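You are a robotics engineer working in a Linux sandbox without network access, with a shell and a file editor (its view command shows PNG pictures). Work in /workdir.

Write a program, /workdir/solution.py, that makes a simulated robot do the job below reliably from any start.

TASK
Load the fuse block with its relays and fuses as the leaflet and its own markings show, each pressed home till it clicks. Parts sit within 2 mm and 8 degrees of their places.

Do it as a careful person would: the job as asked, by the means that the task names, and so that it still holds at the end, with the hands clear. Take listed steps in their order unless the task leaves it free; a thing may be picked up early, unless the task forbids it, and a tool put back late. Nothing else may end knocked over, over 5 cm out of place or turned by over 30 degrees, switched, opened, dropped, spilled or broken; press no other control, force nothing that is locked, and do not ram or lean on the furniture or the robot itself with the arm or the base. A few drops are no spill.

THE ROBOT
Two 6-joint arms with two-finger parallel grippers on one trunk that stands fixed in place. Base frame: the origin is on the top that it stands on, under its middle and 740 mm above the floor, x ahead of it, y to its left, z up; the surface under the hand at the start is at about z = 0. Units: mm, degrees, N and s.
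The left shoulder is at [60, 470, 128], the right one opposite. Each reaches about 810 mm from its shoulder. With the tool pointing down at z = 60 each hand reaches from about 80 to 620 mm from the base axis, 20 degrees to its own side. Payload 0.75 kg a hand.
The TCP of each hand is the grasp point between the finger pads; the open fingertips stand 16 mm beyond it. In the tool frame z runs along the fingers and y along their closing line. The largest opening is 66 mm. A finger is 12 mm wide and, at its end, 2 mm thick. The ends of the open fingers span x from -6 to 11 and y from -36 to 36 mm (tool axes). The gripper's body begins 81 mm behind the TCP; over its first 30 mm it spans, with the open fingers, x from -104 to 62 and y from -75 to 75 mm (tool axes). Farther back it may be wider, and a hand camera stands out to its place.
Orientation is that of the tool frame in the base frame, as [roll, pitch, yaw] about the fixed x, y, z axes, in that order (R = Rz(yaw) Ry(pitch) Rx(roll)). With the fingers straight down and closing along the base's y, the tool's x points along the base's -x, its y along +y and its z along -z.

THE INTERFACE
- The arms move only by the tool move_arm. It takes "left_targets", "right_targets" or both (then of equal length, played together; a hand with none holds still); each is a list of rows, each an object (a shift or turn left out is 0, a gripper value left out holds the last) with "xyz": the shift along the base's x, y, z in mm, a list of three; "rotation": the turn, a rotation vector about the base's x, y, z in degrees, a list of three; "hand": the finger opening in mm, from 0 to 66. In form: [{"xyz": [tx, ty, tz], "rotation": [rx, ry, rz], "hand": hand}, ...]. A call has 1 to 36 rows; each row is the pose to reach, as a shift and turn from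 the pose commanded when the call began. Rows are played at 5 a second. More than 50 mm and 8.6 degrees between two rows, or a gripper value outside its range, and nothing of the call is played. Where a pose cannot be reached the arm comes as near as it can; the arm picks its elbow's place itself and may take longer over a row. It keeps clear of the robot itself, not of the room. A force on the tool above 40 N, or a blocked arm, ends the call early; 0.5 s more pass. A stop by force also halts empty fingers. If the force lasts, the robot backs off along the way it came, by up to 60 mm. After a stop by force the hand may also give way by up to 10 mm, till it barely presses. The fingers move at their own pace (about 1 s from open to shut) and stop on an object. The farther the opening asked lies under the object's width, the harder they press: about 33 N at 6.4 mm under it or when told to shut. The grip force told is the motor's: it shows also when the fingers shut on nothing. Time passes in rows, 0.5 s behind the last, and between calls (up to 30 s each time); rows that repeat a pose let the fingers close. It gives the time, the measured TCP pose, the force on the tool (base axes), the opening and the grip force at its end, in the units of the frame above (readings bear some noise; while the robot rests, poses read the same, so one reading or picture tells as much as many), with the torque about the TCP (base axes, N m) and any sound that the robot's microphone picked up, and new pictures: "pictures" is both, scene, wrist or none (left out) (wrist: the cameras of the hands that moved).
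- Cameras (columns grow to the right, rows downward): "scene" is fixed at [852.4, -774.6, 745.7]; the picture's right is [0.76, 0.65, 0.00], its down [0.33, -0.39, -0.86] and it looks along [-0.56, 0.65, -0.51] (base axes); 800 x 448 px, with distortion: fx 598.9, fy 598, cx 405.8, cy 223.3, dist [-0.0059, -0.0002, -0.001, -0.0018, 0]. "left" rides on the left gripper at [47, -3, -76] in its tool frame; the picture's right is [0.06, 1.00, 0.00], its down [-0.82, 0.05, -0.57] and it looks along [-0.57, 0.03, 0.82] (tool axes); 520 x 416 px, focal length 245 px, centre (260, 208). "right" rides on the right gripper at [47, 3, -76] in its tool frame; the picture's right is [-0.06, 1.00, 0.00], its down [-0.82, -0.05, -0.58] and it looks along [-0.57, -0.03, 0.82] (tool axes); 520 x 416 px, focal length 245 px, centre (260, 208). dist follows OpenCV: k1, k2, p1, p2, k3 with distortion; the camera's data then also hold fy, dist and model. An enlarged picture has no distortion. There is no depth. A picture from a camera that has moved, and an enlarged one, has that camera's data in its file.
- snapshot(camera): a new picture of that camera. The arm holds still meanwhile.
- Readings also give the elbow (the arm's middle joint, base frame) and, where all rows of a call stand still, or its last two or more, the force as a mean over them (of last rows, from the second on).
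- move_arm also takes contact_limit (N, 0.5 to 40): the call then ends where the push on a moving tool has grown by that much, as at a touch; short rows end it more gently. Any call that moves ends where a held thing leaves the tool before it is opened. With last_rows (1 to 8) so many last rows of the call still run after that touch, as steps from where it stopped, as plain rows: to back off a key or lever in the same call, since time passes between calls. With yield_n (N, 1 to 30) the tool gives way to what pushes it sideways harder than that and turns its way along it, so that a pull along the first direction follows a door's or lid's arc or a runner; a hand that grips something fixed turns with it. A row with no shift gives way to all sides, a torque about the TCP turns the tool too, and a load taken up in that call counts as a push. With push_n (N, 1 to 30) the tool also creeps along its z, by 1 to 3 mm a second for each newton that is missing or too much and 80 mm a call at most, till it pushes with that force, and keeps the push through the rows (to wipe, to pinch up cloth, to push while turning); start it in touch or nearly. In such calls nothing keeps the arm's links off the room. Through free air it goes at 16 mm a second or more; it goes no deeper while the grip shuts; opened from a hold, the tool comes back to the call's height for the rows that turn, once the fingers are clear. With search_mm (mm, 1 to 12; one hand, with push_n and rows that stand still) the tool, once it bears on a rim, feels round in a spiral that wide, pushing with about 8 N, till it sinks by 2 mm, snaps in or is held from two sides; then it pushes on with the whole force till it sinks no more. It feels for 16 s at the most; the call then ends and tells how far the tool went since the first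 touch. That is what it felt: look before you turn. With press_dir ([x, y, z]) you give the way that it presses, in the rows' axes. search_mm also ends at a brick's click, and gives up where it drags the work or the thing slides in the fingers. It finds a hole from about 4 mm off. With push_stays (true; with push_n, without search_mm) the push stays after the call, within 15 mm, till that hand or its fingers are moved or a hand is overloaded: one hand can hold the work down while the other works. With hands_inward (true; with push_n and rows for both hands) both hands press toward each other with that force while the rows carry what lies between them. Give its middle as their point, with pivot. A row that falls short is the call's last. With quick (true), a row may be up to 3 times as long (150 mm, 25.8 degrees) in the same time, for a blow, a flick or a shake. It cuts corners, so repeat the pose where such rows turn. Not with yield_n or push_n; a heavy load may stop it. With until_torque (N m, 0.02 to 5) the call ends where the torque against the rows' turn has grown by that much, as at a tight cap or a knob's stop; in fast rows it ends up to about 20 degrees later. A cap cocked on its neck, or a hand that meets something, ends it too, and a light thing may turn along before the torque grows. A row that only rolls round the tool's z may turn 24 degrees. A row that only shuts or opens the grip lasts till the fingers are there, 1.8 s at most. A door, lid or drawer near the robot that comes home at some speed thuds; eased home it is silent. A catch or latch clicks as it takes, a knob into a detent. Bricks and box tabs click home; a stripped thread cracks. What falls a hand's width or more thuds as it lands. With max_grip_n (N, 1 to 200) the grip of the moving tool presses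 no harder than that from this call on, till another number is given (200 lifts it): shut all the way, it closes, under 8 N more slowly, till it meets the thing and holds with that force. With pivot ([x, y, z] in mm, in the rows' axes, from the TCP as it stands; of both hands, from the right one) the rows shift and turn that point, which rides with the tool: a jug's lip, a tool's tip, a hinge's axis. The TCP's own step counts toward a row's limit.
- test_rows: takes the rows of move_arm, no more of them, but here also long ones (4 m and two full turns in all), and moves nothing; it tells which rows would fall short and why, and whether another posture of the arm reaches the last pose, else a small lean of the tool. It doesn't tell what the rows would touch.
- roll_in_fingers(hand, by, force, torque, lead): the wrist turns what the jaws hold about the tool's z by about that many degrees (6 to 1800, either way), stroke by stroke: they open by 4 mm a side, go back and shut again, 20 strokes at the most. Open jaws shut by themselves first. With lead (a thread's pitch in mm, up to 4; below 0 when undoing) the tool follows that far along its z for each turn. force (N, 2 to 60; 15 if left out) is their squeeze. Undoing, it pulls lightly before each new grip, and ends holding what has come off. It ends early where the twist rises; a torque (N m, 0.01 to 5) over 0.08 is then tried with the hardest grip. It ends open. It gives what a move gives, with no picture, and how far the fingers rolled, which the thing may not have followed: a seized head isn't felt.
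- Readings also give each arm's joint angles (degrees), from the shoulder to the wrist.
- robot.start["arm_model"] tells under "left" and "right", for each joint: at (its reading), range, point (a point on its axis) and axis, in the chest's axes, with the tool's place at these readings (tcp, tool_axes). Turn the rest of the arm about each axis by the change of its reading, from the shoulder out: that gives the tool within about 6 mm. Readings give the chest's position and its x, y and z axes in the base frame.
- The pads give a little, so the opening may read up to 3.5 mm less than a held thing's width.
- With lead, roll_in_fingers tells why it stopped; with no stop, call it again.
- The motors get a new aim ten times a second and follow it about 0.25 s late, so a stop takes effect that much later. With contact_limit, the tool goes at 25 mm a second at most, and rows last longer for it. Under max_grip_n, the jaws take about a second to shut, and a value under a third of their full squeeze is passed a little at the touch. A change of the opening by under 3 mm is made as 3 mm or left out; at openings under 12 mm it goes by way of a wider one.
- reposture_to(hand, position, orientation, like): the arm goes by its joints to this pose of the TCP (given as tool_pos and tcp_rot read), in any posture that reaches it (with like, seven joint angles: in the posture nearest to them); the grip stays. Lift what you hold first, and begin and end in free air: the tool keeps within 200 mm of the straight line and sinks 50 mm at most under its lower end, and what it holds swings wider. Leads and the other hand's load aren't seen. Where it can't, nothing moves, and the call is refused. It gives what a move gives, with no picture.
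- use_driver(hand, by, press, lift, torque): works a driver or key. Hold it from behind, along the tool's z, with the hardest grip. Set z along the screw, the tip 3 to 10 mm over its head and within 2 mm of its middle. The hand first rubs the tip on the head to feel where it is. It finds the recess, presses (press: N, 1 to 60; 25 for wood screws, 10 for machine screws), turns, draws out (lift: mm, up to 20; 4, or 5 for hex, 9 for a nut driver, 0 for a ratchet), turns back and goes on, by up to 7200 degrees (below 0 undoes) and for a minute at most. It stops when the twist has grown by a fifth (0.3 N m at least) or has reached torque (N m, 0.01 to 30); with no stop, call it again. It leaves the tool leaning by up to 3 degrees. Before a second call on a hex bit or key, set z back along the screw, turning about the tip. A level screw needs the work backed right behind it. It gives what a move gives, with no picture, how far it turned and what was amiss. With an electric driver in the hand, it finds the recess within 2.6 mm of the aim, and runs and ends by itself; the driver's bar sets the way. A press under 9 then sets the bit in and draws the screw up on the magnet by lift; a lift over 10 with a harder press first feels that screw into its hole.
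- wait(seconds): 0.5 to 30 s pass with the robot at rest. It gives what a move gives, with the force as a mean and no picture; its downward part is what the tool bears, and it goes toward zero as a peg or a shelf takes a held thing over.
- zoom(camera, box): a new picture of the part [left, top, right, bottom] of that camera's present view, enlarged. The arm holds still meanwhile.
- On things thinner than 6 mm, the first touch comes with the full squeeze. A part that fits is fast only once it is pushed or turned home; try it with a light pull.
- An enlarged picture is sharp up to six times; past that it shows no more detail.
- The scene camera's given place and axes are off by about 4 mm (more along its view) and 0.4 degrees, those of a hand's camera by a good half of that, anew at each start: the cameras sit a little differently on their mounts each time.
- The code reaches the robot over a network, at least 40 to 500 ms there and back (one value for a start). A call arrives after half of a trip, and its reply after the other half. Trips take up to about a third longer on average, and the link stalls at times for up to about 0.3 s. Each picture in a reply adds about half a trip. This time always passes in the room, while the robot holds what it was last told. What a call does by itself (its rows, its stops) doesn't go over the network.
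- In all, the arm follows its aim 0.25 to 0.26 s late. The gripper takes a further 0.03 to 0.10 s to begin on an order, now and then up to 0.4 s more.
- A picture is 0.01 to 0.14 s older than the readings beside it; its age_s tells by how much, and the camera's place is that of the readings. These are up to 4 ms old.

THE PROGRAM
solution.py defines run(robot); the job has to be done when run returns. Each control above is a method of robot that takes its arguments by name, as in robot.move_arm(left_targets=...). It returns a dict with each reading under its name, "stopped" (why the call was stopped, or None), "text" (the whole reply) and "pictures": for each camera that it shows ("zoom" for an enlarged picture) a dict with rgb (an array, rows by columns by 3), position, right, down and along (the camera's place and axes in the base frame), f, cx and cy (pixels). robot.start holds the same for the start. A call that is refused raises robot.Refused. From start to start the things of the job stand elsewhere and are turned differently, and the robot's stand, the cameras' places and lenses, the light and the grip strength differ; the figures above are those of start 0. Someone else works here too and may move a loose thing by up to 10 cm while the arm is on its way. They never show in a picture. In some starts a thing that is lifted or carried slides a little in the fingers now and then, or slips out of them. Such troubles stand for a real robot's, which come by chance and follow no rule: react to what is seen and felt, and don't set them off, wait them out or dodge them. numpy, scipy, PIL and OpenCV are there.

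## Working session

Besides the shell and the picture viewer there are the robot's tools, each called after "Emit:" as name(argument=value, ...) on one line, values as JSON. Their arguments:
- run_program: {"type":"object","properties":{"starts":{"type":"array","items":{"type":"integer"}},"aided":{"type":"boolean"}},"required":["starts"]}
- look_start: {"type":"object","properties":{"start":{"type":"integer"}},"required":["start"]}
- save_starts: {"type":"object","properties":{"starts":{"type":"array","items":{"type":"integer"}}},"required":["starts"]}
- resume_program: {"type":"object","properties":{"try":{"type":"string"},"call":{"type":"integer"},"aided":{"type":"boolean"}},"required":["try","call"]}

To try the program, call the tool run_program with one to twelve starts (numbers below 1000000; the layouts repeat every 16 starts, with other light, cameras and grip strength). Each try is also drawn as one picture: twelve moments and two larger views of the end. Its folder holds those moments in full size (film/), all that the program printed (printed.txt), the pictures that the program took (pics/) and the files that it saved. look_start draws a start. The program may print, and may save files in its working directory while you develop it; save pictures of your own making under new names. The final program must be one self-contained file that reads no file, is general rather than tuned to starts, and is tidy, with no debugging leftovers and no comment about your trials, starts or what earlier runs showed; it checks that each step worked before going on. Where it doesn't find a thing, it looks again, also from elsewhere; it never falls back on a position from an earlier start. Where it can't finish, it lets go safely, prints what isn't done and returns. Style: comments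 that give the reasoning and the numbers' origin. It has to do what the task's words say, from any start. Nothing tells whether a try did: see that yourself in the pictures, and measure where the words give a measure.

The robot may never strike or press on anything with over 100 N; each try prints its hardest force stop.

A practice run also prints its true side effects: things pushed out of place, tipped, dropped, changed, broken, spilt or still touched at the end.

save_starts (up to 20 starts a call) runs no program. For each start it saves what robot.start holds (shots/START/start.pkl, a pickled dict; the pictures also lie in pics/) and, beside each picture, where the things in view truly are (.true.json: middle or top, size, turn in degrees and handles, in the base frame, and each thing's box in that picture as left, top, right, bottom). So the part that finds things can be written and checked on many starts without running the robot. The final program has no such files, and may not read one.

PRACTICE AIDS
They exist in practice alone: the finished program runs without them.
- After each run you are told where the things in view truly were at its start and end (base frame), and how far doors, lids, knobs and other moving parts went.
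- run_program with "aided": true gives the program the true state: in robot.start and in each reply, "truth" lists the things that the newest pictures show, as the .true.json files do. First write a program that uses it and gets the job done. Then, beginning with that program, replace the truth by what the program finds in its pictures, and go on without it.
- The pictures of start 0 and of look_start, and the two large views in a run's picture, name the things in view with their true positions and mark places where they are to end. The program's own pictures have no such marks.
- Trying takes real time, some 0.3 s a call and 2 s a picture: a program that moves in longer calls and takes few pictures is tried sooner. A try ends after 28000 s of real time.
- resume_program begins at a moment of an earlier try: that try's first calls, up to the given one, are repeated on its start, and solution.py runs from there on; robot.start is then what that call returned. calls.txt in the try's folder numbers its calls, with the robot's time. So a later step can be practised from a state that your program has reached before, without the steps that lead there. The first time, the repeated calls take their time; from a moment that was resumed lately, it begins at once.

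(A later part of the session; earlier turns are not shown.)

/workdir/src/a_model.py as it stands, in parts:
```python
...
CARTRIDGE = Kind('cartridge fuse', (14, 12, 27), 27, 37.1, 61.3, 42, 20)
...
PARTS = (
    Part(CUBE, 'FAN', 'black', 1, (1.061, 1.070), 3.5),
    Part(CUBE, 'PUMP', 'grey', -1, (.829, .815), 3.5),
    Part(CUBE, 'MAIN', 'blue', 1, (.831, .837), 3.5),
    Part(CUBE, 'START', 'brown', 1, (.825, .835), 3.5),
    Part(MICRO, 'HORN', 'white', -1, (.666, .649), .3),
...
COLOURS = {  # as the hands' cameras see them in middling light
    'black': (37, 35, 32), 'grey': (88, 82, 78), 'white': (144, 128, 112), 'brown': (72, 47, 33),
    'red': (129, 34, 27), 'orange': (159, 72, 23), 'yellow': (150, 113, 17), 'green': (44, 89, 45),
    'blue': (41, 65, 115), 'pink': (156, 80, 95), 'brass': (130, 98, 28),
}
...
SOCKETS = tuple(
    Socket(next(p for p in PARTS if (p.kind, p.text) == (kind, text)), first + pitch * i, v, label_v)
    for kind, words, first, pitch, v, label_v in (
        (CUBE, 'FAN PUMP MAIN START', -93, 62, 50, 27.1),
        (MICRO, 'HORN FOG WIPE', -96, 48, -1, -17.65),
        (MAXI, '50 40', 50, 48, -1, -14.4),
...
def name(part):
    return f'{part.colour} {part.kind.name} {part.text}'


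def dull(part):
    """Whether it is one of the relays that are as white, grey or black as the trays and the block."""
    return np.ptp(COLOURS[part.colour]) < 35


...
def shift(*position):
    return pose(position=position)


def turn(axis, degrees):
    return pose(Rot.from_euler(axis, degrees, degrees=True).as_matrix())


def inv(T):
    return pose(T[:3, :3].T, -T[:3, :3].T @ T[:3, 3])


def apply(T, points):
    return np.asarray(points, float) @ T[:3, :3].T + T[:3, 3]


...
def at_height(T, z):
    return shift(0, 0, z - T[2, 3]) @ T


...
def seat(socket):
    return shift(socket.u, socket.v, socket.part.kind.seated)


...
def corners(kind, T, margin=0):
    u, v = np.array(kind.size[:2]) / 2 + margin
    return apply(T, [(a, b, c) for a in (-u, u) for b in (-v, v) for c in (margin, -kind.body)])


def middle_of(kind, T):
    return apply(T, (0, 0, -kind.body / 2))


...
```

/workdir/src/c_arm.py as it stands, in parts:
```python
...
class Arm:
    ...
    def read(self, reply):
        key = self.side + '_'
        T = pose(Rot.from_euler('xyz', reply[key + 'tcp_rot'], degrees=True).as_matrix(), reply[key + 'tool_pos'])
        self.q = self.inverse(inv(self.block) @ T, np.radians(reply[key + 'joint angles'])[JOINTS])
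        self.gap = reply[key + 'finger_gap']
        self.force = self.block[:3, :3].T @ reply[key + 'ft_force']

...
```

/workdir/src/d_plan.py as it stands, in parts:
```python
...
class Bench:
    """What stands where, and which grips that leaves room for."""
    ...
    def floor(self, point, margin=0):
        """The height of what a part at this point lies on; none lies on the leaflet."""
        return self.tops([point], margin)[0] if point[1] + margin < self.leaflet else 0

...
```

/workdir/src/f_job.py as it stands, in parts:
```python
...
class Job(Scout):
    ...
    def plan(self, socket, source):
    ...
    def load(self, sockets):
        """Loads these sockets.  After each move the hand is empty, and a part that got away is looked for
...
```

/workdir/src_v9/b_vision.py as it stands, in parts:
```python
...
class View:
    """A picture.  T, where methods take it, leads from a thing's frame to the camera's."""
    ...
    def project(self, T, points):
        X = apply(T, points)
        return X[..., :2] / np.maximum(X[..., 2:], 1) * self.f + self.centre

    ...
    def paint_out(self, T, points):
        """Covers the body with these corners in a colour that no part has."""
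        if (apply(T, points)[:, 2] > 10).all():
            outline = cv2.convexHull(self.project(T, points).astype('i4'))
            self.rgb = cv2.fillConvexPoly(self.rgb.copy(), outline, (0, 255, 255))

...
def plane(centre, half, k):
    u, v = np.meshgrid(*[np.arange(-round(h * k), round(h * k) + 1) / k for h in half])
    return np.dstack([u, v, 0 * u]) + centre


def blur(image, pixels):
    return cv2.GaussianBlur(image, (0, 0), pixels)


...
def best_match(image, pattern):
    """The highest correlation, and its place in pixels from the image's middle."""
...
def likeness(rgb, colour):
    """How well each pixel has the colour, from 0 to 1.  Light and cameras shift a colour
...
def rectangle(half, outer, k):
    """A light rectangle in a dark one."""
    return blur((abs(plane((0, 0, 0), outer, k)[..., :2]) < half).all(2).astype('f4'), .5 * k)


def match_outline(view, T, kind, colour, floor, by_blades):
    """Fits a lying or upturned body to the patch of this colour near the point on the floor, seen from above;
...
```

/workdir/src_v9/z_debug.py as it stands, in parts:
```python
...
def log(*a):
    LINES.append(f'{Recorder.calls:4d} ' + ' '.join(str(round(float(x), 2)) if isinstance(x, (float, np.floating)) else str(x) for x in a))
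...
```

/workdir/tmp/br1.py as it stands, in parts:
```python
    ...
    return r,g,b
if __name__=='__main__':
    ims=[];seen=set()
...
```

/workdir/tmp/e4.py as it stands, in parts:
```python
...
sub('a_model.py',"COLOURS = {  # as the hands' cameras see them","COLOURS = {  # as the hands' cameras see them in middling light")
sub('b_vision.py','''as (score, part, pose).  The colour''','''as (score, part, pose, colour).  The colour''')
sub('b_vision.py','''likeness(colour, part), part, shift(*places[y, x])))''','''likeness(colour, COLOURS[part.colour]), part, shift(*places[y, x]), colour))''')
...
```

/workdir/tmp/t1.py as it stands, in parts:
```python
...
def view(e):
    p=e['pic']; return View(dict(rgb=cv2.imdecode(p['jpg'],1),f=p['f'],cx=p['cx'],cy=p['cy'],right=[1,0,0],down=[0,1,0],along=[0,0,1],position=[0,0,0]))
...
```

```bash
cd /workdir && python tmp/dr.py 'runs/046*' | cut -c1-260
```

```text
046_start10
  black cube FAN 175B[-112 45][-179 -9 17] F[-0 0] [-92 35 22] [-0 -0 0] !no arm can take !no arm can take !no arm can take !no arm can take F[0 -0] [-173 -24 15] [70 72 -79] 1092lay 1115pocket ... +2 OK
  green micro FOG 255A[-274 -71][-310 -86 33] F[0 0] [-306 -108 30] [46 -80 46] 309lay 333pocket 360SOCK OK 
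  yellow maxi 20 536C[98 -48][119 -188 3] F[-0 0] [135 -182 4] [65 75 75] 588lay 609pocket 639SOCK OK 
  red cartridge 50 775A[277 -12][344 1 5] F[-0 -0] [331 11 7] [-33 -85 -33] 886lay 912pocket 946SOCK OK 
  yellow cartridge 60 793SOCK !something is in the 821SOCK OK 
046_start13
  grey cube PUMP 60B[-42 50] 507tumble F[3 0] [-369 62 14] [-69 69 -69] 550lay 572pocket 603SOCK OK 
  black cube FAN 133B[-237 26] F[0 0] [-73 29 27] [-0 0 179] !no arm can take !no arm can take !no arm can take !no arm can take !no arm can take 
  blue cube MAIN 428SOCK !it is not where 644lay 664pocket 700SOCK OK 
  black micro WIPE 738SOCK !it is not where 834SOCK OK 
  blue maxi 60 963C[51 -51][74 -111 5] F[-0 -0] [75 -126 4] [89 7 7] 1095lay 1118pocket 1149SOCK OK 
  pink cartridge 30 1202C[-104 -46][-92 -70 42] 1364SOCK OK 1395tumble F[2 -0] [-405 50 6] [-12 120 -120] 1436lay 1461pocket 1493SOCK OK 
  red cartridge 50 1322A[273 -7][303 -7 25] F[-0 -0] [313 -7 25] [12 89 -12] 1524lay 1545pocket 1579SOCK OK 
046_start28
  brown cube START 61C[89 49][88 48 62] F[-0 0] [92 49 82] [-0 -0 0] 78SOCK OK 
  grey cube PUMP 152A[-280 73][-237 38 32] 211tumble !it was not found !it was not found 
  black micro WIPE 485SOCK !it slipped out of 861tumble !it was not found !it was not found 
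  green micro FOG 605B[-242 -70] 692tumble 727tumble !the fingers did not F[3 -3] [-298 269 7] [82 -42 -42] 761pocket !something is in the F[2 -2] [-299 270 7] [82 -42 -42] 791pocket ... +2 OK
  red maxi 50 1143A[225 37] F[-2 1] [230 12 23] [88 20 20] 1253lay 1276pocket 1314SOCK !it is not where F[0 0] [278 62 39] [-0 -44 174] 1337SOCK OK 
  yellow cartridge 60 1516A[272 -85] F[-0 -0] [385 32 6] [59 82 82] 1584pocket 1618SOCK OK 
046_start44
  grey cube PUMP 129A[-276 64][-276 71 22] F[0 -0] [-276 87 35] [-52 3 -0] 183lay 205pocket 234SOCK OK 
  black micro WIPE 285A[-282 -22][-376 -115 11] 436tumble 474tumble F[-1 -1] [-394 184 11] [-127 -0 -127] 513lay 531pocket 564SOCK OK 
  green micro FOG 350A[-275 -72][-276 -84 22] F[0 0] [-272 -87 40] [20 14 2] 366SOCK OK 
  red maxi 50 619A[216 32][211 50 22] F[-2 4] [213 36 23] [-3 125 -125] 728lay 751pocket 782SOCK OK 
  pink cartridge 30 829B[67 -50][31 -23 40] 1214SOCK OK 1243tumble !something is in the 1279tumble 1331tumble 1369tumble 1409tumble ... +10 OK
  yellow cartridge 60 974C[-6 -52][-30 -76 44] 
```

```bash
cd /workdir && awk '$1>=205 && $1<=330' runs/046_start28/log.txt | cut -c1-170 | head -90; echo ......; awk '$1>=855 && $1<=960' runs/046_start28/log.txt | cut -c1-170 | head -70; cat tmp/kv.py
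```

```text
 205   !  ['heard: snap'] [ 5.6   2.38 19.3 ] 26.8
 205   press 19 [ 5.6   2.38 19.3 ] [ 0.03  0.02 -3.71] 0.33
 209   deck 5 [ 0.01 -0.1   0.38] [-0.02  0.08  0.  ] 2
 210   part 0.93 [-92.19  50.01  72.56] [1.06 0.55 0.01]
 210   result black cube relay FAN clicked True proud -0.74
 211 == grey cube relay PUMP left lean 20.0 goal None
 214   grip miss [ 1.41  0.11 34.9 ]
 215   grip miss [ 0.4  -0.32 25.49]
 216   grip miss [ 1.15 -0.42 -2.23]
 229 SEARCH grey cube relay PUMP [-402.55  178.45   45.07]
 238   spot 0.51 [-408.26  185.59   10.  ]
 240   outline 0.62 [-408.64  181.84   13.  ] [127.28 127.28   0.  ]
 242   read at [-408.26  185.59   10.  ] 0 [-478.04  303.19  181.39] [139.8   41.86  13.27]
 244   read at [-408.26  185.59   10.  ] 0 [-543.92  184.66  179.34] [104.27 110.92  34.52]
 246   read at [-408.26  185.59   10.  ] 0 [-475.16   65.85  179.15] [ 37.3  159.92  49.91]
 248   read at [-408.26  185.59   10.  ] 0 [-338.57   67.36  179.72] [  46.95 -155.91  -49.58]
 248   spot 0.43 [-443.97  -64.41   10.  ]
 253   outline 0.46 [-435.67  -72.54   14.  ] [-65.59  71.57  65.59]
 258   read at [-443.97  -64.41   10.  ] 0.22 [-433.4   -58.96    1.  ] [  4.4   88.88 111.85]
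 264   read at [-443.97  -64.41   10.  ] 0 [-309.25  -62.04  180.61] [ 110.58 -103.36  -32.4 ]
 264   spot 0.28 [-143.97   71.3    10.  ]
 268   move miss [-2.05  0.96 -5.04] [ 0.23 -0.36 -0.46 -0.02  0.3  -0.28] [0 1 1 1 0 0]
 269   outline 0.34 [-128.31   39.71   48.  ] [61.52 80.18 80.18]
 271   no deck 1
 272   read at [-143.97   71.3    10.  ] 0.2 [-161.65   67.4     7.78] [ 58.45 -82.34 -68.91]
 274   no deck 9
 275   read at [-143.97   71.3    10.  ] 0 [-210.1   -47.49  177.  ] [ 38.17 160.5   50.22]
 277   deck 20 [ 7.19 -1.88  0.39] [-0.35  0.47  0.08] 10
 278   read at [-143.97   71.3    10.  ] 0.12 [-136.29   56.89    3.74] [83.87 71.69 67.49]
 280   no deck 2
 281   read at [-143.97   71.3    10.  ] 0.24 [-163.79   62.65   -1.54] [-27.37  76.86 -88.66]
 281   spot 0.26 [-53.97  72.73  50.  ]
 286   outline 0.39 [-40.43  53.71  60.  ] [-69.28  69.28  69.28]
 288   no deck 0
 289   read at [-53.97  72.73  50.  ] 0 [-189.56   74.17  180.88] [104.58 110.75  34.78]
 291   deck 24 [-0.13 -1.81  0.27] [0.17 0.02 0.14] 10
 292   read at [-53.97  72.73  50.  ] 0 [-119.69  -50.09  180.28] [ 37.7  160.44  50.57]
 294   deck 33 [ 4.7   0.14 -0.07] [-0.05  0.19 -0.05] 10
 295   read at [-53.97  72.73  50.  ] 0 [ 18.95 -42.83 179.05] [  46.32 -155.98  -49.47]
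 301   move miss [-0.37 -0.89 -5.92] [-0.06 -0.91  0.2  -0.15 -0.22 -0.18] [0 1 1 1 0 1]
 302   no deck 6
 303   read at [-53.97  72.73  50.  ] 0 [ 81.92  71.13 174.82] [ 104.38 -111.31  -33.91]
 303   spot 0.19 [-468.26  -47.27   10.  ]
 311   !  ['left hand out of reach, approached as far as the arm can: row 6 (row 6: joint 5 at its end (1 is at the shoulder); short by 27.0 mm and 5.0 degrees)'] [-2.67 
 312   move miss [-26.29  22.99 167.9 ] [  0.17  13.74  30.16  -8.37 -29.27 -18.53] [1 1 1 0 0 0]
 313   outline 0.05 [-472.99  -59.51   14.  ] [89.   15.69 15.69]
 315   read at [-468.26  -47.27   10.  ] 0 [-537.27   70.27  181.13] [140.04  42.1   13.42]
 321   read at [-468.26  -47.27   10.  ] 0 [-334.    -45.32  182.06] [ 110.35 -103.43  -32.46]
 321   spot 0.17 [-313.97    2.73   10.  ]
 326   outline 0.35 [-298.9    45.09   32.5 ] [-72.95  66.84  72.95]
......
 855   !  ['heard: snap'] [ 4.82  0.31 20.  ] 14.2
 855   press 19 [ 4.82  0.31 20.  ] [-0.08  0.36 -4.11] 0.36
 859   deck 21 [ 0.35 -0.22 -0.03] [ 0.01  0.   -0.07] 2
 860   part 0.97 [-47.44  -0.71  72.99] [-0.19  0.54  0.02]
 860   result green micro relay FOG clicked True proud -0.31
 861 == black micro relay WIPE left lean 20.0 goal None
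 866   grip miss [-0.09 -0.33 36.23]
 867   grip miss [ 0.93  0.79 23.76]
 868   grip miss [ 1.34 -0.59  1.07]
 877   move miss [0.58 5.53 9.08] [ 0.2   0.97  0.6  -0.67 -0.75  0.52] [1 1 1 1 0 0]
 882 SEARCH black micro relay WIPE [-398.01  184.9    67.92]
 891   spot 0.5 [-239.44   27.75   30.  ]
 893   outline 0.51 [-222.1    64.11   30.  ] [-69.28  69.28  69.28]
 898   read at [-239.44   27.75   30.  ] 0 [-174.01  145.76  178.44] [141.36 -32.99 -10.53]
 900   read at [-239.44   27.75   30.  ] 0 [-309.45  146.52  180.15] [139.64  42.05  13.35]
 902   read at [-239.44   27.75   30.  ] 0 [-374.96   26.41  179.66] [104.43 110.6   35.11]
 904   read at [-239.44   27.75   30.  ] 0 [-305.65  -92.13  179.76] [ 37.56 160.11  50.32]
 906   read at [-239.44   27.75   30.  ] 0 [-170.7   -89.74  178.05] [  46.43 -155.87  -49.23]
 908   read at [-239.44   27.75   30.  ] 0 [-103.45   28.67  179.2 ] [ 110.23 -103.58  -32.88]
 908   spot 0.46 [-363.72  186.32   10.  ]
 914   outline 0.57 [-368.83  187.51   11.5 ] [-7.85 89.75  7.85]
 916   read at [-363.72  186.32   10.  ] 0 [-499.73  185.42  180.95] [104.39 111.01  34.93]
 918   read at [-363.72  186.32   10.  ] 0 [-430.42   65.94  178.82] [ 37.42 160.34  49.6 ]
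 918   spot 0.44 [-283.72   27.75   30.  ]
 920   outline 0.52 [-274.66   64.22   30.  ] [-69.28  69.28  69.28]
 925   read at [-283.72   27.75   30.  ] 0 [-216.67  146.14  178.49] [141.55 -33.56 -11.04]
 927   read at [-283.72   27.75   30.  ] 0 [-352.7   144.16  177.93] [139.69  42.19  12.52]
 929   read at [-283.72   27.75   30.  ] 0 [-419.26   26.02  178.85] [104.11 110.52  34.81]
 931   read at [-283.72   27.75   30.  ] 0 [-348.7   -90.98  179.47] [ 37.72 159.25  51.35]
 933   read at [-283.72   27.75   30.  ] 0.18 [-274.09   21.4    40.13] [ -21.02  -44.04 -152.83]
 935   read at [-283.72   27.75   30.  ] 0.06 [-293.81   36.35   12.99] [-84.7  -54.22 -89.84]
 935   spot 0.42 [-233.72   73.47   30.  ]
 940   outline 0.52 [-266.3    70.71   30.  ] [ 69.28  69.28 -69.28]
 942   read at [-233.72   73.47   30.  ] 0 [-370.82   71.09  178.42] [104.26 110.96  34.72]
 944   read at [-233.72   73.47   30.  ] 0 [-300.1   -44.1   182.11] [ 37.58 159.53  50.68]
 946   read at [-233.72   73.47   30.  ] 0 [-164.35  -43.9   179.21] [  46.35 -155.83  -48.94]
 948   read at [-233.72   73.47   30.  ] 0 [-97.86  76.17 179.38] [ 110.4  -103.09  -32.75]
 948   spot 0.4 [-440.87  -56.53   10.  ]
 953   outline 0.45 [-430.56  -63.43   11.5 ] [-97.52  45.48  97.52]
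 958   read at [-440.87  -56.53   10.  ] 0 [-375.5    62.09  180.9 ] [141.71 -33.14 -10.66]
"""kv.py RUN:a:b ... : tiles the kept pictures of these calls; prints gaps"""
import pickle,cv2,numpy as np,sys
ims=[];cache={}
for arg in sys.argv[1:]:
    d,a,b=arg.split(':'); a,b=int(a),int(b)
    if d not in cache: cache={d:pickle.load(open('runs/'+d+'/log.pkl','rb'))}
    g=[]
    for k in cache[d]:
        if not a<=k.get('call',0)<=b: continue
        if 'pic' in k:
            im=cv2.imdecode(k['pic']['jpg'],1)[:,:,::-1].copy(); im=cv2.resize(im,(400,320)); cv2.putText(im,f"{k['call']} {k['kind']}",(5,22),0,.7,(0,255,0),2); ims.append(im)
        elif k['kind']=='move_arm':
            s='left' if 'left_targets' in k['args'] else 'right'; g.append((k['call'],k['r'][s+'_finger_gap']))
    print(arg,g)
while len(ims)%4: ims.append(0*ims[0])
cv2.imwrite('tmp/a.png',np.vstack([np.hstack(ims[i:i+4]) for i in range(0,len(ims),4)]))
```

```bash
cd /workdir && python tmp/kv.py 046_start28:240:246 046_start28:914:918 046_start28:893:893 >/dev/null; grep -n "outline" runs/046_start28/log.txt | awk '{print}' | grep -E "\[-(3[5-9]|4[0-2])[0-9]\.[0-9]* +1[5-9]" | cut -c1-120
```

```text
132: 240   outline 0.62 [-408.64  181.84   13.  ] [127.28 127.28   0.  ]
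178: 404   outline 0.6 [-419.27  177.33   14.  ] [ 0. 90.  0.]
415: 914   outline 0.57 [-368.83  187.51   11.5 ] [-7.85 89.75  7.85]
438:1027   outline 0.53 [-358.79  188.55   11.5 ] [-7.85 89.75  7.85]
813:1737   outline 0.6 [-426.04  188.67   14.  ] [-7.85 89.75  7.85]
864:1914   outline 0.54 [-361.25  188.61   13.  ] [179.32  15.69   0.  ]
```

View /workdir/tmp/a.png

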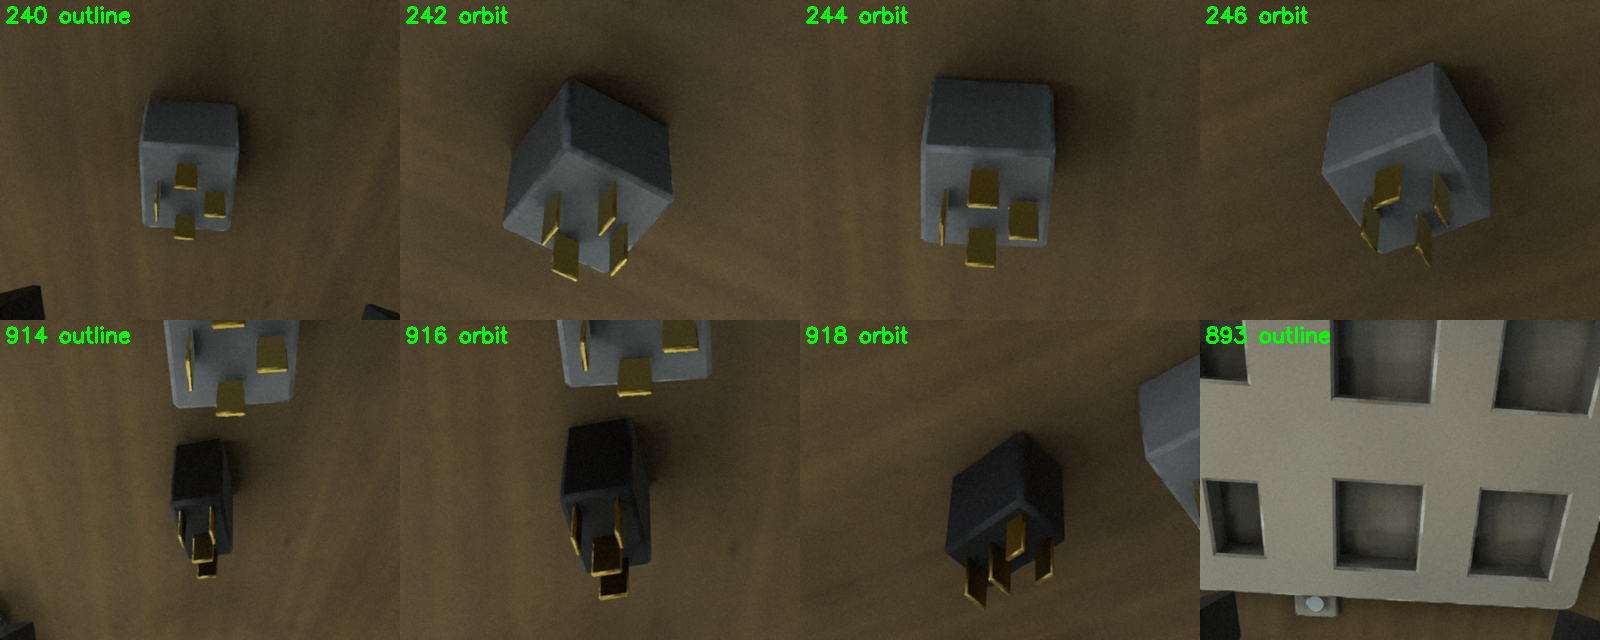

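```bash
cd /workdir && ls tmp/*.pkl 2>/dev/null; ls runs/*/log.pkl | wc -l; du -sh runs; cat > tmp/ol_collect.py <<'E'
import pickle,glob,numpy as np
out=[]
for f in sorted(glob.glob('runs/04[0-9]*/log.pkl')+glob.glob('runs/03[0-9]*/log.pkl')):
    try: L=pickle.load(open(f,'rb'))
    except Exception as e: print(f,e); continue
    cur=None
    for k in L:
        if k['kind']=='outline': cur=dict(k,run=f.split('/')[1],read=0); out.append(cur)
        elif k['kind']=='orbit' and cur is not None and k['call']-cur['call']<30: cur['read']=max(cur['read'],k['share'])
pickle.dump(out,open('tmp/ol.pkl','wb')); print(len(out), sum(o['read']>.82 for o in out))
E
time python tmp/ol_collect.py
```

```text
tmp/badheld.pkl
tmp/brass.pkl
tmp/obs_0_left.pkl
tmp/obs_0_right.pkl
tmp/obs_7_left.pkl
tmp/obs_7_right.pkl
tmp/orbits.pkl
111
18G	runs
485 236
real	0m14.672s
user	0m8.418s
sys	0m3.070s
```

```bash
cd /workdir && df -h /workdir | tail -1; cat > tmp/ol_eval.py <<'E'
import pickle,sys,numpy as np,cv2
exec(''.join(open(f'src/{n}.py').read() for n in ('a_model','b_vision','c_arm','d_plan')))
def log(*a): pass
O=pickle.load(open('tmp/ol.pkl','rb'))
byname={name(p):p for p in PARTS}
bench=Bench([])
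def silhouette(points, eye, outer, k):
    """The shadow that a body with these corners casts from the eye on the plane z = 0, on the grid of plane()."""
    flat = eye[:2] + (points - eye)[:, :2] * eye[2] / (eye - points)[:, 2:]
    image = np.zeros(plane((0, 0, 0), outer, k).shape[:2], 'f4')
    pixels = flat * k + (np.array(image.shape[::-1]) - 1) / 2
    return blur(cv2.fillConvexPoly(image, cv2.convexHull(np.round(pixels).astype('i4')), 1), .5 * k)
SIGNS=np.array([(a,b,c) for a in (-1,1) for b in (-1,1) for c in (-1,1)])
def new(view, T, kind, colour, floor, by_blades):
    k, found, reach = 2, [], 40 if by_blades else 24
    brass = (likeness(blur(view.rgb, .7), COLOURS['brass']) > .35).astype('f4')
    for R in (turn('x', 180), turn('x', 90), turn('y', 90)):
        half = abs(R[:3, :3]) @ (*kind.size[:2], kind.body) / 2
        blades = apply(R, (0, 0, -kind.size[2] / 2))
        span = abs(R[:2, :3]) @ np.subtract(kind.size, (8, 9, kind.body)) / 2
        for yaw in range(0, 360 if by_blades else 180, 5):
            P = shift(*floor) @ shift(0, 0, half[2]) @ turn('z', yaw)
            eye = inv(T @ P)[:3, 3]
            outer = np.round(half[:2] + abs(eye[:2]) * half[2] / eye[2] + 5)
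            patterns = silhouette(SIGNS * half, eye, outer, k), rectangle(span, outer, k)
            body = likeness(blur(view.plan(T @ P, (0, 0, 0), outer + reach, k, view.rgb), 1), colour)
            body += np.random.default_rng(0).normal(0, .12, body.shape)
            metal = view.plan(T @ P, blades, outer + reach, k, brass)
            metal = cv2.morphologyEx(metal, cv2.MORPH_CLOSE, np.ones((10 * k + 1,) * 2))
            weights = np.float32([1, 1.6 * by_blades])
            score, at = best_match(np.dstack([body, metal]) * weights, np.dstack(patterns) * weights)
            found.append((score, P @ shift(*at / k, 0) @ R @ shift(0, 0, kind.body / 2)))
    return max(found, key=lambda f: f[0])
def viewof(o):
    p=o['pic']; return View(dict(rgb=cv2.imdecode(p['jpg'],1),f=p['f'],cx=p['cx'],cy=p['cy'],right=[1,0,0],down=[0,1,0],along=[0,0,1],position=[0,0,0]))
def one(i):
    o=O[i]; part=byname[o['part']]; v=viewof(o); T=inv(o['camera']); pt=middle_of(part.kind,o['P']); floor=(*pt[:2],bench.floor(pt))
    bb=dull(part) and floor[2]>10
    return match_outline(v,T,part.kind,o.get('colour',COLOURS[part.colour]),floor,bb), new(v,T,part.kind,o.get('colour',COLOURS[part.colour]),floor,bb), floor[2]
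if __name__=='__main__':
    from multiprocessing import Pool
    cv2.setNumThreads(1)
    R=Pool(2).map(one,range(len(O))); pickle.dump(R,open('tmp/olr.pkl','wb'))
E
time OMP_NUM_THREADS=1 python tmp/ol_eval.py
```

```text
/dev/vda        252G   20G   62G  24% /
real	9m12.576s
user	18m8.328s
sys	0m2.774s
```

```bash
cd /workdir && cat > tmp/ol_show.py <<'E'
__name__='x'
exec(open('tmp/ol_eval.py').read())
R=pickle.load(open('tmp/olr.pkl','rb'))
a=np.array([(r[0][0],r[1][0],r[2],o['read']>.82) for r,o in zip(R,O)])
for nm,m in (('read',a[:,3]>0),('unread',a[:,3]==0)):
    print(nm,m.sum(),'old',np.histogram(a[m,0],[0,.4,.5,.55,.6,.65,.7,.75,.8,.9,1])[0],'new',np.histogram(a[m,1],[0,.4,.5,.55,.6,.65,.7,.75,.8,.9,1])[0])
lo,hi=map(float,sys.argv[1:3])
idx=sorted([i for i in range(len(O)) if not a[i,3] and lo<a[i,1]<=hi],key=lambda i:a[i,1]); print(len(idx))
ims=[]
for i in idx[:70]:
    o=O[i]; v=viewof(o); im=v.rgb[:,:,::-1].copy(); part=byname[o['part']]
    q=v.project(inv(o['camera']),corners(part.kind,R[i][1][1])); cv2.polylines(im,[cv2.convexHull(q.astype('i4'))],True,(0,255,0),1)
    im=cv2.resize(im,(190,152)); cv2.putText(im,f"{i} {a[i,0]:.2f} {a[i,1]:.2f}",(2,14),0,.5,(0,255,255),1); cv2.putText(im,' '.join(o['part'].split()[:2]),(2,146),0,.45,(0,255,255),1); ims.append(im)
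while len(ims)%10: ims.append(0*ims[0])
cv2.imwrite('tmp/a.png',np.vstack([np.hstack(ims[i:i+10]) for i in range(0,len(ims),10)]))
E
python tmp/ol_show.py .56 .8
```

```text
read 236 old [42 19  8 24  7  4 10 20 32 70] new [34 25  9 10 26 15  6 13 37 61]
unread 249 old [59 45 22 18 22 29 17 13  9 15] new [63 28 27 36 17 21 26  7 13 11]
94
```

View /workdir/tmp/a.png

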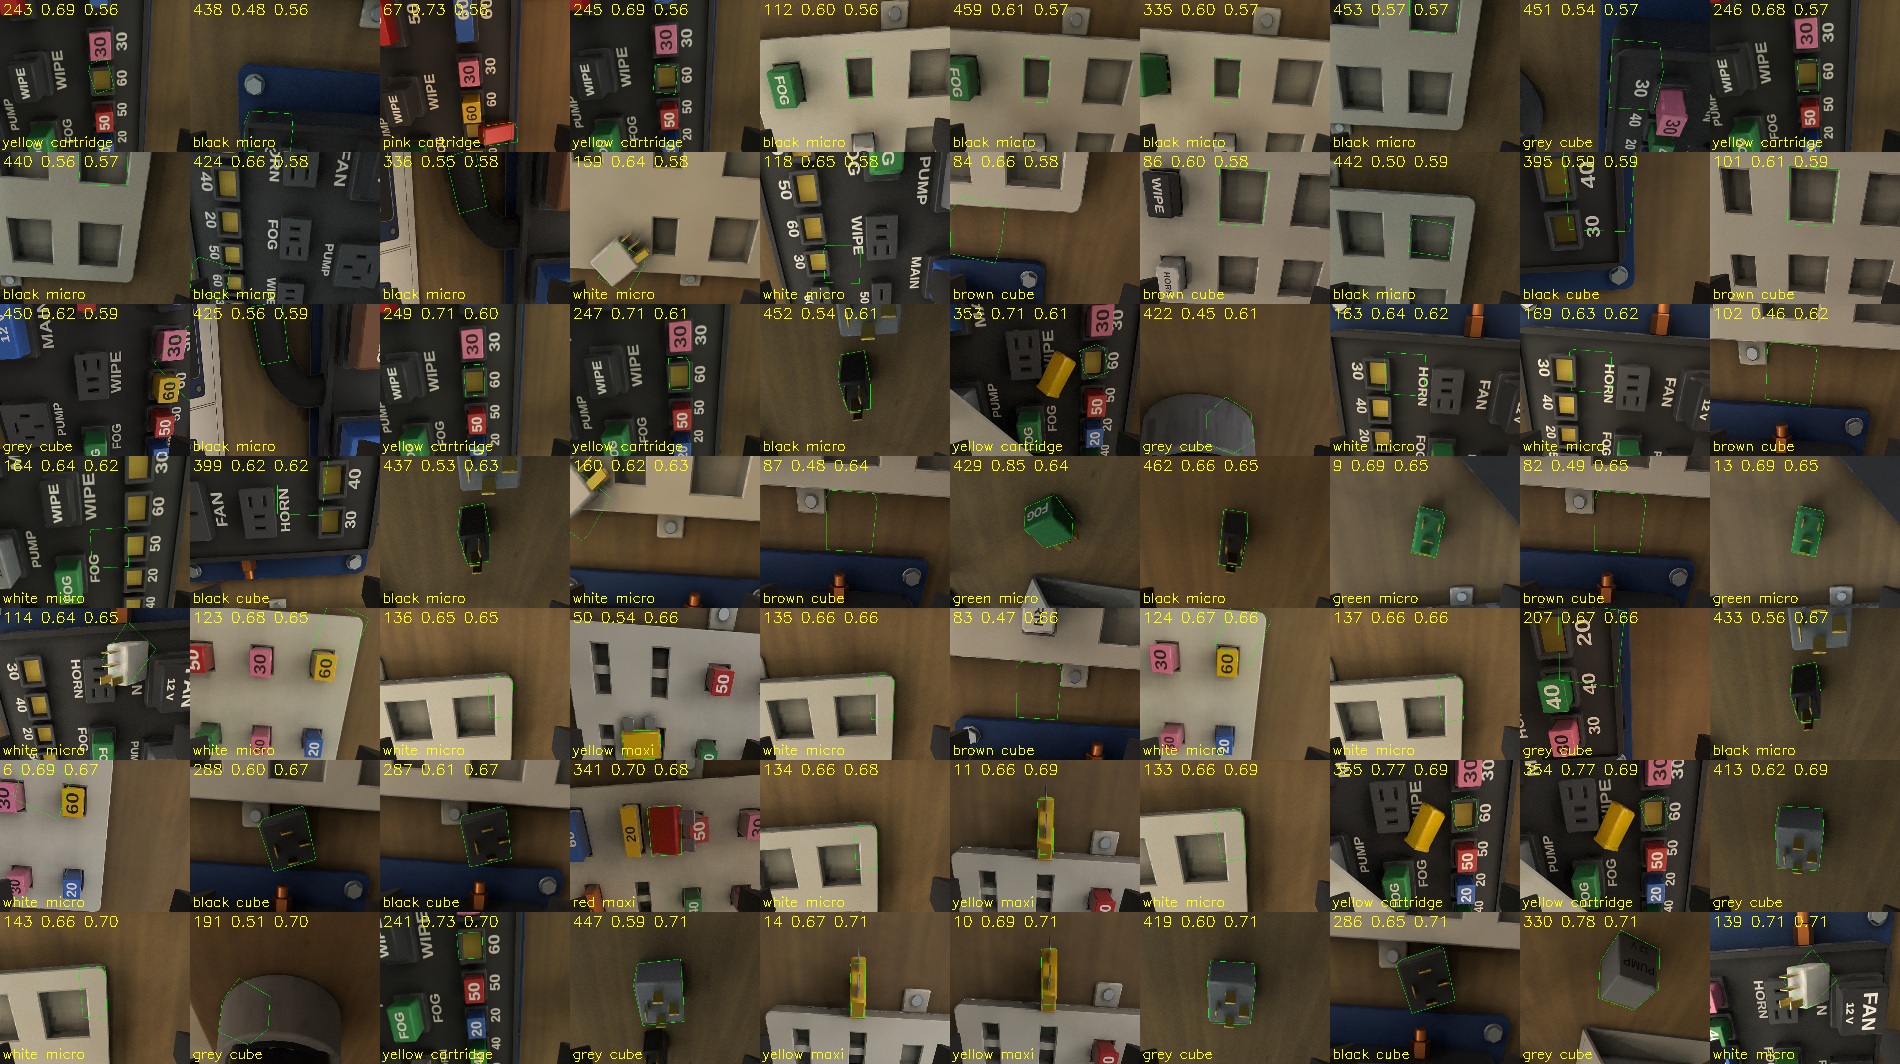

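```bash
cd /workdir && awk '$1>=128 && $1<=200' runs/046_start13/log.txt | grep -v "move miss" | cut -c1-150 | head -40; echo ......; awk '$1>=974' runs/046_start44/log.txt | grep -E "==|SEARCH|TROUBLE|FOUND|DROPPED|outline" | cut -c1-150 | head -70
```

```text
 133 DROPPED B black cube relay FAN [-237.67   26.06]
 133 TROUBLE it slipped out of the fingers
 135 SEARCH black cube relay FAN [-238.07   27.2   127.65]
 140   outline 0.31 [-273.73   63.46   32.5 ] [ 61.86  73.72 -61.86]
 145   read at [-238.07   27.2    52.2 ] 0 [-174.03  146.25  178.03] [141.66 -33.34 -10.9 ]
 147   read at [-238.07   27.2    52.2 ] 0.35 [-243.48   30.99   39.5 ] [-63.13 -16.67 -33.61]
 149   read at [-238.07   27.2    52.2 ] 0.41 [-231.38   27.08   23.05] [-32.95 -68.49 -21.94]
 151   read at [-238.07   27.2    52.2 ] 0.39 [-238.91   35.04   25.97] [92.34  8.13 19.63]
 153   read at [-238.07   27.2    52.2 ] 0.12 [-248.32    9.17  102.52] [ -9.34  11.7  -58.17]
 155   read at [-238.07   27.2    52.2 ] 0.04 [-240.29   28.04   72.96] [17.87 31.25 95.25]
 166   spot 0.28 [-250.93  -22.8    30.  ]
 168   outline 0.4 [-279.35   13.16   32.5 ] [-69.28  69.28  69.28]
 173   read at [-250.93  -22.8    30.  ] 0 [-184.86   96.81  179.65] [141.5  -33.36 -10.69]
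 175   read at [-250.93  -22.8    30.  ] 0 [-320.66   93.22  179.95] [139.89  41.59  13.31]
 177   read at [-250.93  -22.8    30.  ] 0 [-386.11  -24.22  179.02] [104.14 111.01  34.65]
 179   read at [-250.93  -22.8    30.  ] 0 [-315.07 -140.55  181.66] [ 37.53 159.44  50.98]
 181   read at [-250.93  -22.8    30.  ] 0 [-180.91 -139.27  182.5 ] [  46.95 -156.12  -49.56]
 183   read at [-250.93  -22.8    30.  ] 0 [-114.5   -20.31  179.93] [ 109.68 -103.96  -33.07]
 183   spot 0.26 [-110.93  -75.66   10.  ]
 191   outline 0.29 [-104.04  -43.5    56.  ] [ 69.28  69.28 -69.28]
 193   no deck 7
 194   read at [-110.93  -75.66   10.  ] 0 [-39.88  42.52 179.23] [139.72 -42.04 -13.35]
 196   deck 26 [ 0.14 -0.27  0.71] [-0.07  0.   -0.04] 10
 197   read at [-110.93  -75.66   10.  ] 0 [ 26.41 -76.96 181.01] [ 104.21 -110.92  -35.21]
 199   deck 14 [-1.14 -1.14  0.57] [-0.08  0.   -0.04] 10
 200   read at [-110.93  -75.66   10.  ] 0 [ -44.89 -196.92  181.3 ] [  37.87 -159.58  -50.55]
......
 974 DROPPED C yellow cartridge fuse 60 [ -6.11 -52.31] [-30.09 -76.8   44.81] [2.0, 78, [34.0, 55.0]]
 974 TROUBLE it slipped out of the fingers
 976 SEARCH yellow cartridge fuse 60 [ -7.61 -51.88 131.38]
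 978   outline 0.55 [-40.67 -79.3   13.  ] [ 33.83 107.28 107.28]
1013   outline 0.48 [-26.95 -79.    47.5 ] [171.67  54.13   0.  ]
1032   outline 0.13 [-44.53 -97.86  13.5 ] [103.24 147.45   0.  ]
1054   outline 0.17 [ 33.95 -96.62  13.5 ] [  7.85 179.83   0.  ]
1073   outline 0.15 [-171.33   91.78    7.  ] [-124.72    5.45  124.72]
1137   outline 0.44 [-36.33 -73.39  40.  ] [ 41.77 100.84 100.84]
1156   outline 0.15 [-58.98 -95.68  13.5 ] [115.7  137.89   0.  ]
1178   outline 0.16 [ 51.49 -96.97  13.5 ] [ 96.71 151.81   0.  ]
1198   outline 0.42 [-14.68 -70.01  47.5 ] [115.7  137.89   0.  ]
1210 TROUBLE it was not found
1214 == pink cartridge fuse 30 right lean 0.0 goal [ 16.  -49.   61.3   0.    0.    0. ]
1243 == pink cartridge fuse 30 right lean 20.0 goal None
1251 TROUBLE something is in the way of the fingers
1253 SEARCH pink cartridge fuse 30 [ 31.78 -17.4   74.59]
1258   outline 0.93 [ 32.86 -22.17  40.  ] [ 10.68 122.05 122.05]
1279 == pink cartridge fuse 30 right lean 18.0 goal None
1311 SEARCH pink cartridge fuse 30 [459.35 179.63  45.2 ]
1322   outline 0.91 [446.91 181.11  13.5 ] [127.28 127.28   0.  ]
1331 == pink cartridge fuse 30 right lean 20.0 goal None
1349 SEARCH pink cartridge fuse 30 [460.02 180.33  46.77]
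1360   outline 0.96 [456.95 178.93   6.  ] [79.33 50.54 50.54]
1369 == pink cartridge fuse 30 right lean 20.0 goal None
1389 SEARCH pink cartridge fuse 30 [460.02 180.11  44.52]
1400   outline 0.91 [456.57 182.05  13.5 ] [127.28 127.28   0.  ]
1409 == pink cartridge fuse 30 right lean 20.0 goal None
1427 SEARCH pink cartridge fuse 30 [461.71 179.13  46.  ]
1438   outline 0.95 [472.79 181.47   6.  ] [69.28 69.28 69.28]
1446   FOUND [-1.38  4.31] [459.29 181.25   6.  ] [-68.83 -69.98  69.98]
1448 == pink cartridge fuse 30 right lean 12.0 goal [460.   193.5    6.    -1.57   0.     0.  ]
1464 SEARCH pink cartridge fuse 30 None
1544   outline 0.93 [461.48 182.82   6.  ] [90.  0.  0.]
1552   FOUND [0.31 1.65] [461.58 196.32   6.  ] [-90.     0.31  -0.31]
1558 == pink cartridge fuse 30 right lean 42.0 goal [223.   -5.   37.1   0.    0.    0. ]
1565 TROUBLE the fingers did not close on it
1567 SEARCH pink cartridge fuse 30 [466.02 198.11  15.46]
1581   outline 0.94 [502.91 255.21   6.  ] [90.  0.  0.]
1594   FOUND [0.43 2.53] [503.25 268.71   6.  ] [-89.99   1.13  -1.13]
1596 == pink cartridge fuse 30 right lean 12.0 goal [460.   193.5    6.    -1.57   0.     0.  ]
1612 == pink cartridge fuse 30 right lean 42.0 goal [223.  -85.   37.1   0.    0.    0. ]
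1644 == pink cartridge fuse 30 right lean 0.0 goal [-104.   -49.    61.3    0.     0.     0. ]
1673 SEARCH yellow cartridge fuse 60 None
1749   outline 0.57 [-25.38 -78.73  47.5 ] [159.66  83.11   0.  ]
1768   outline 0.14 [-64.06 -96.48  13.5 ] [115.7  137.89   0.  ]
1790   outline 0.15 [ 49.53 -96.69  13.5 ] [ 96.71 151.81   0.  ]
1806 TROUBLE it was not found
```

```bash
cd /workdir && grep -E "FOUND|==|TROUBLE|SEARCH" runs/046_start13/log.txt | awk '$1>130 && $1<860' | cut -c1-150; grep -E "read at.*\] 0\.[89]" runs/046_start13/log.txt | awk '$1>130 && $1<430' | cut -c1-150; python tmp/kv.py 046_start13:140:151 046_start44:978:990 046_start44:1013:1018  >/dev/null
```

```text
 133 TROUBLE it slipped out of the fingers
 135 SEARCH black cube relay FAN [-238.07   27.2   127.65]
 421 TROUBLE it was not found
 428 == blue cube relay MAIN right lean 24.0 goal [31.  50.  73.3  0.   0.   0. ]
 433 TROUBLE it is not where it was seen
 435 SEARCH blue cube relay MAIN [-216.29   20.66   70.78]
 456 == brown cube relay START right lean 30.0 goal [93.  50.  73.3  0.   0.   0. ]
 507 == grey cube relay PUMP left lean 20.0 goal None
 527 SEARCH grey cube relay PUMP [-399.14   62.48   55.06]
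 548   FOUND [3.36 0.6 ] [-369.35   62.28   14.  ] [-69.2   69.41 -69.41]
 550 == grey cube relay PUMP left lean 0.0 goal [-409.19   69.19   14.     -1.48   -0.61    0.61]
 572 == grey cube relay PUMP left lean 44.0 goal [-277.    20.5   40.2    0.     0.     0. ]
 603 == grey cube relay PUMP left lean 24.0 goal [-31.   50.   73.3   0.    0.    0. ]
 644 == blue cube relay MAIN left lean 28.12 goal [-413.      0.     14.      0.     -1.57    0.  ]
 664 == blue cube relay MAIN left lean 50.0 goal [-277.    20.5   40.2    0.     0.     0. ]
 700 == blue cube relay MAIN left lean 42.0 goal [31.  50.  73.3  0.   0.   0. ]
 738 == black micro relay WIPE left lean 26.0 goal [ 0.  -1.  73.3  0.   0.   0. ]
 742 TROUBLE it is not where it was seen
 744 SEARCH black micro relay WIPE [-282.55  -28.43   76.41]
 757 == green micro relay FOG left lean 16.0 goal [-48.   -1.   73.3   0.    0.    0. ]
 796 == white micro relay HORN left lean 6.0 goal [-96.   -1.   73.3   0.    0.    0. ]
 834 == black micro relay WIPE right lean 31.22 goal [ 0.  -1.  73.3  0.   0.   0. ]
```

View /workdir/tmp/a.png

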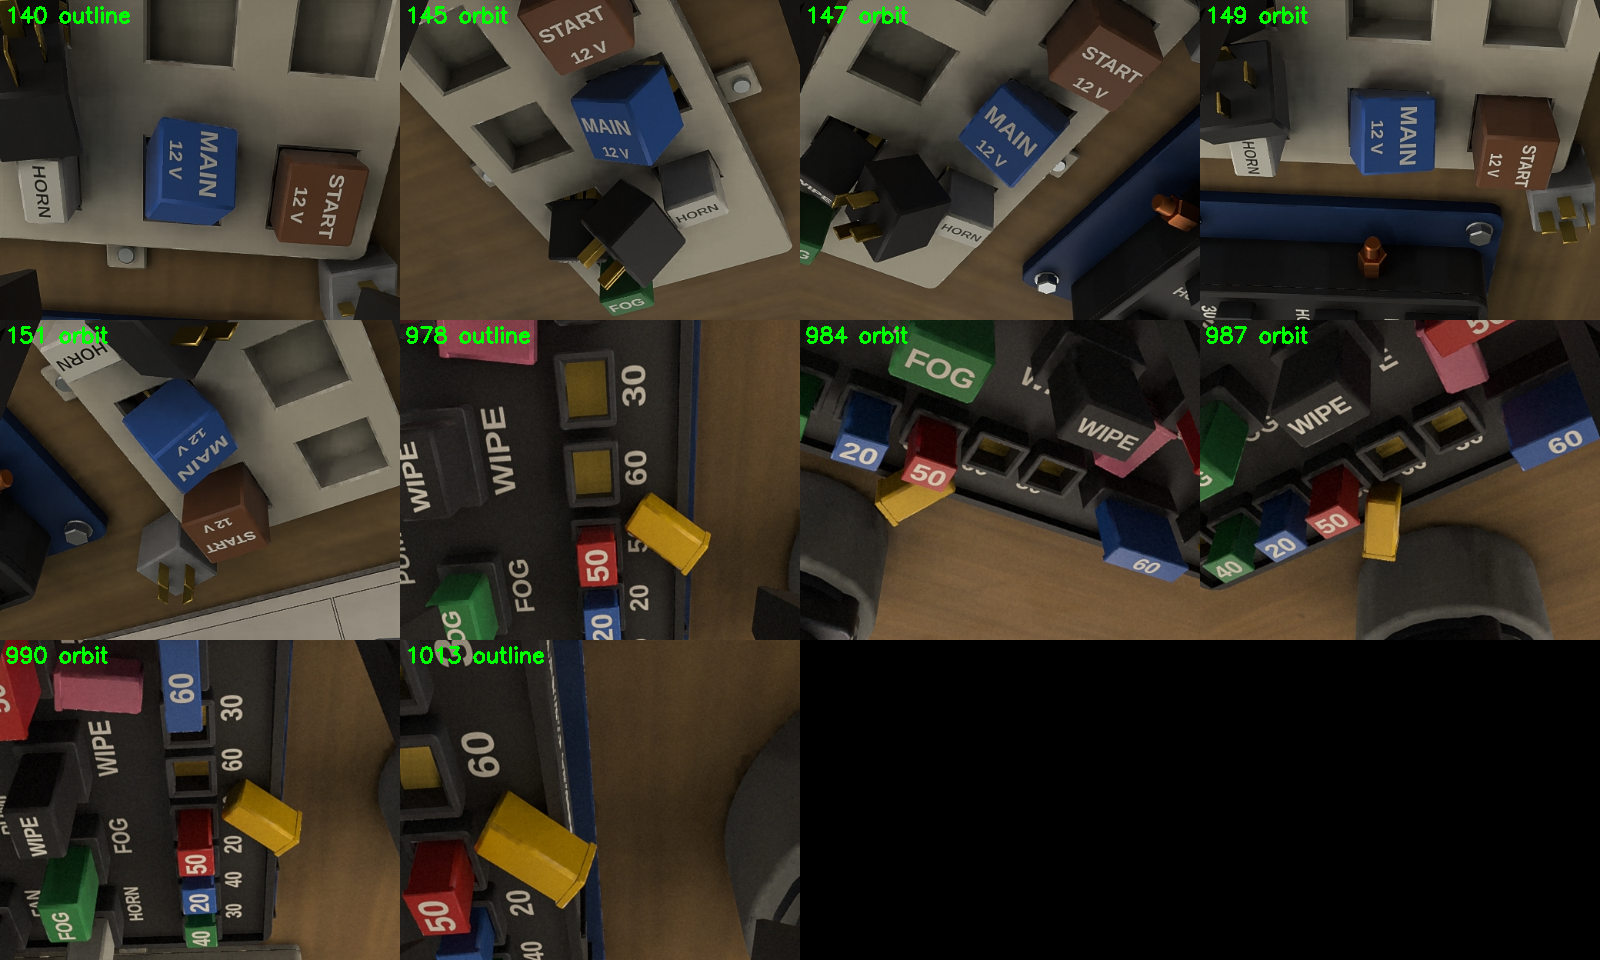

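```bash
cd /workdir && cat > tmp/ol_one.py <<'E'
__name__='x'
exec(open('tmp/ol_eval.py').read())
np.set_printoptions(precision=2,suppress=True)
ims=[]
for o in O:
    if o['run']=='046_start44' and o['call'] in (978,1013,1137,1749):
        part=byname[o['part']]; T=inv(o['camera'])
        for paint in (0,1):
            v=viewof(o)
            if paint:
                for s in SOCKETS:
                    if s.part.kind==CARTRIDGE: v.paint_out(T,corners(CARTRIDGE,at_height(seat(s),CARTRIDGE.mouth),3))
                    if s.part!=part: v.paint_out(T,corners(s.part.kind,seat(s),3))
                ims.append(cv2.resize(v.rgb[:,:,::-1],(400,320)))
            print(o['call'],paint,o['colour'],[(z,round(float(r[0]),2),middle_of(part.kind,r[1])) for z in (7,34,42) for r in [match_outline(v,T,part.kind,o['colour'],(-30,-77,z),False)]])
cv2.imwrite('tmp/a.png',np.hstack(ims))
E
python tmp/ol_one.py
```

```text
978 0 [154. 117.  37.] [(7, 0.55, array([-39.14, -82.58,  20.5 ])), (34, 0.59, array([-29.15, -77.46,  47.5 ])), (42, 0.6, array([-25.61, -77.15,  55.5 ]))]
978 1 [154. 117.  37.] [(7, 0.55, array([-39.14, -82.58,  20.5 ])), (34, 0.59, array([-29.15, -77.46,  47.5 ])), (42, 0.6, array([-25.61, -77.15,  55.5 ]))]
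1013 0 [154. 117.  37.] [(7, 0.43, array([-53.64, -76.98,  20.5 ])), (34, 0.52, array([-26.55, -79.11,  47.5 ])), (42, 0.5, array([-19.19, -79.67,  55.5 ]))]
1013 1 [154. 117.  37.] [(7, 0.43, array([-53.65, -76.98,  20.5 ])), (34, 0.53, array([-26.55, -79.11,  47.5 ])), (42, 0.51, array([-19.2 , -79.69,  55.5 ]))]
1137 0 [154. 117.  37.] [(7, 0.45, array([-52.6 , -76.86,  20.5 ])), (34, 0.52, array([-25.89, -78.98,  47.5 ])), (42, 0.48, array([-18.41, -79.86,  55.5 ]))]
1137 1 [154. 117.  37.] [(7, 0.45, array([-52.6 , -76.86,  20.5 ])), (34, 0.52, array([-25.89, -78.97,  47.5 ])), (42, 0.48, array([-18.45, -79.84,  55.5 ]))]
1749 0 [154. 117.  37.] [(7, 0.5, array([-52.35, -77.18,  20.5 ])), (34, 0.56, array([-25.34, -78.63,  47.5 ])), (42, 0.53, array([-17.75, -79.32,  55.5 ]))]
1749 1 [154. 117.  37.] [(7, 0.5, array([-52.35, -77.18,  20.5 ])), (34, 0.56, array([-25.34, -78.62,  47.5 ])), (42, 0.53, array([-17.76, -79.33,  55.5 ]))]
```

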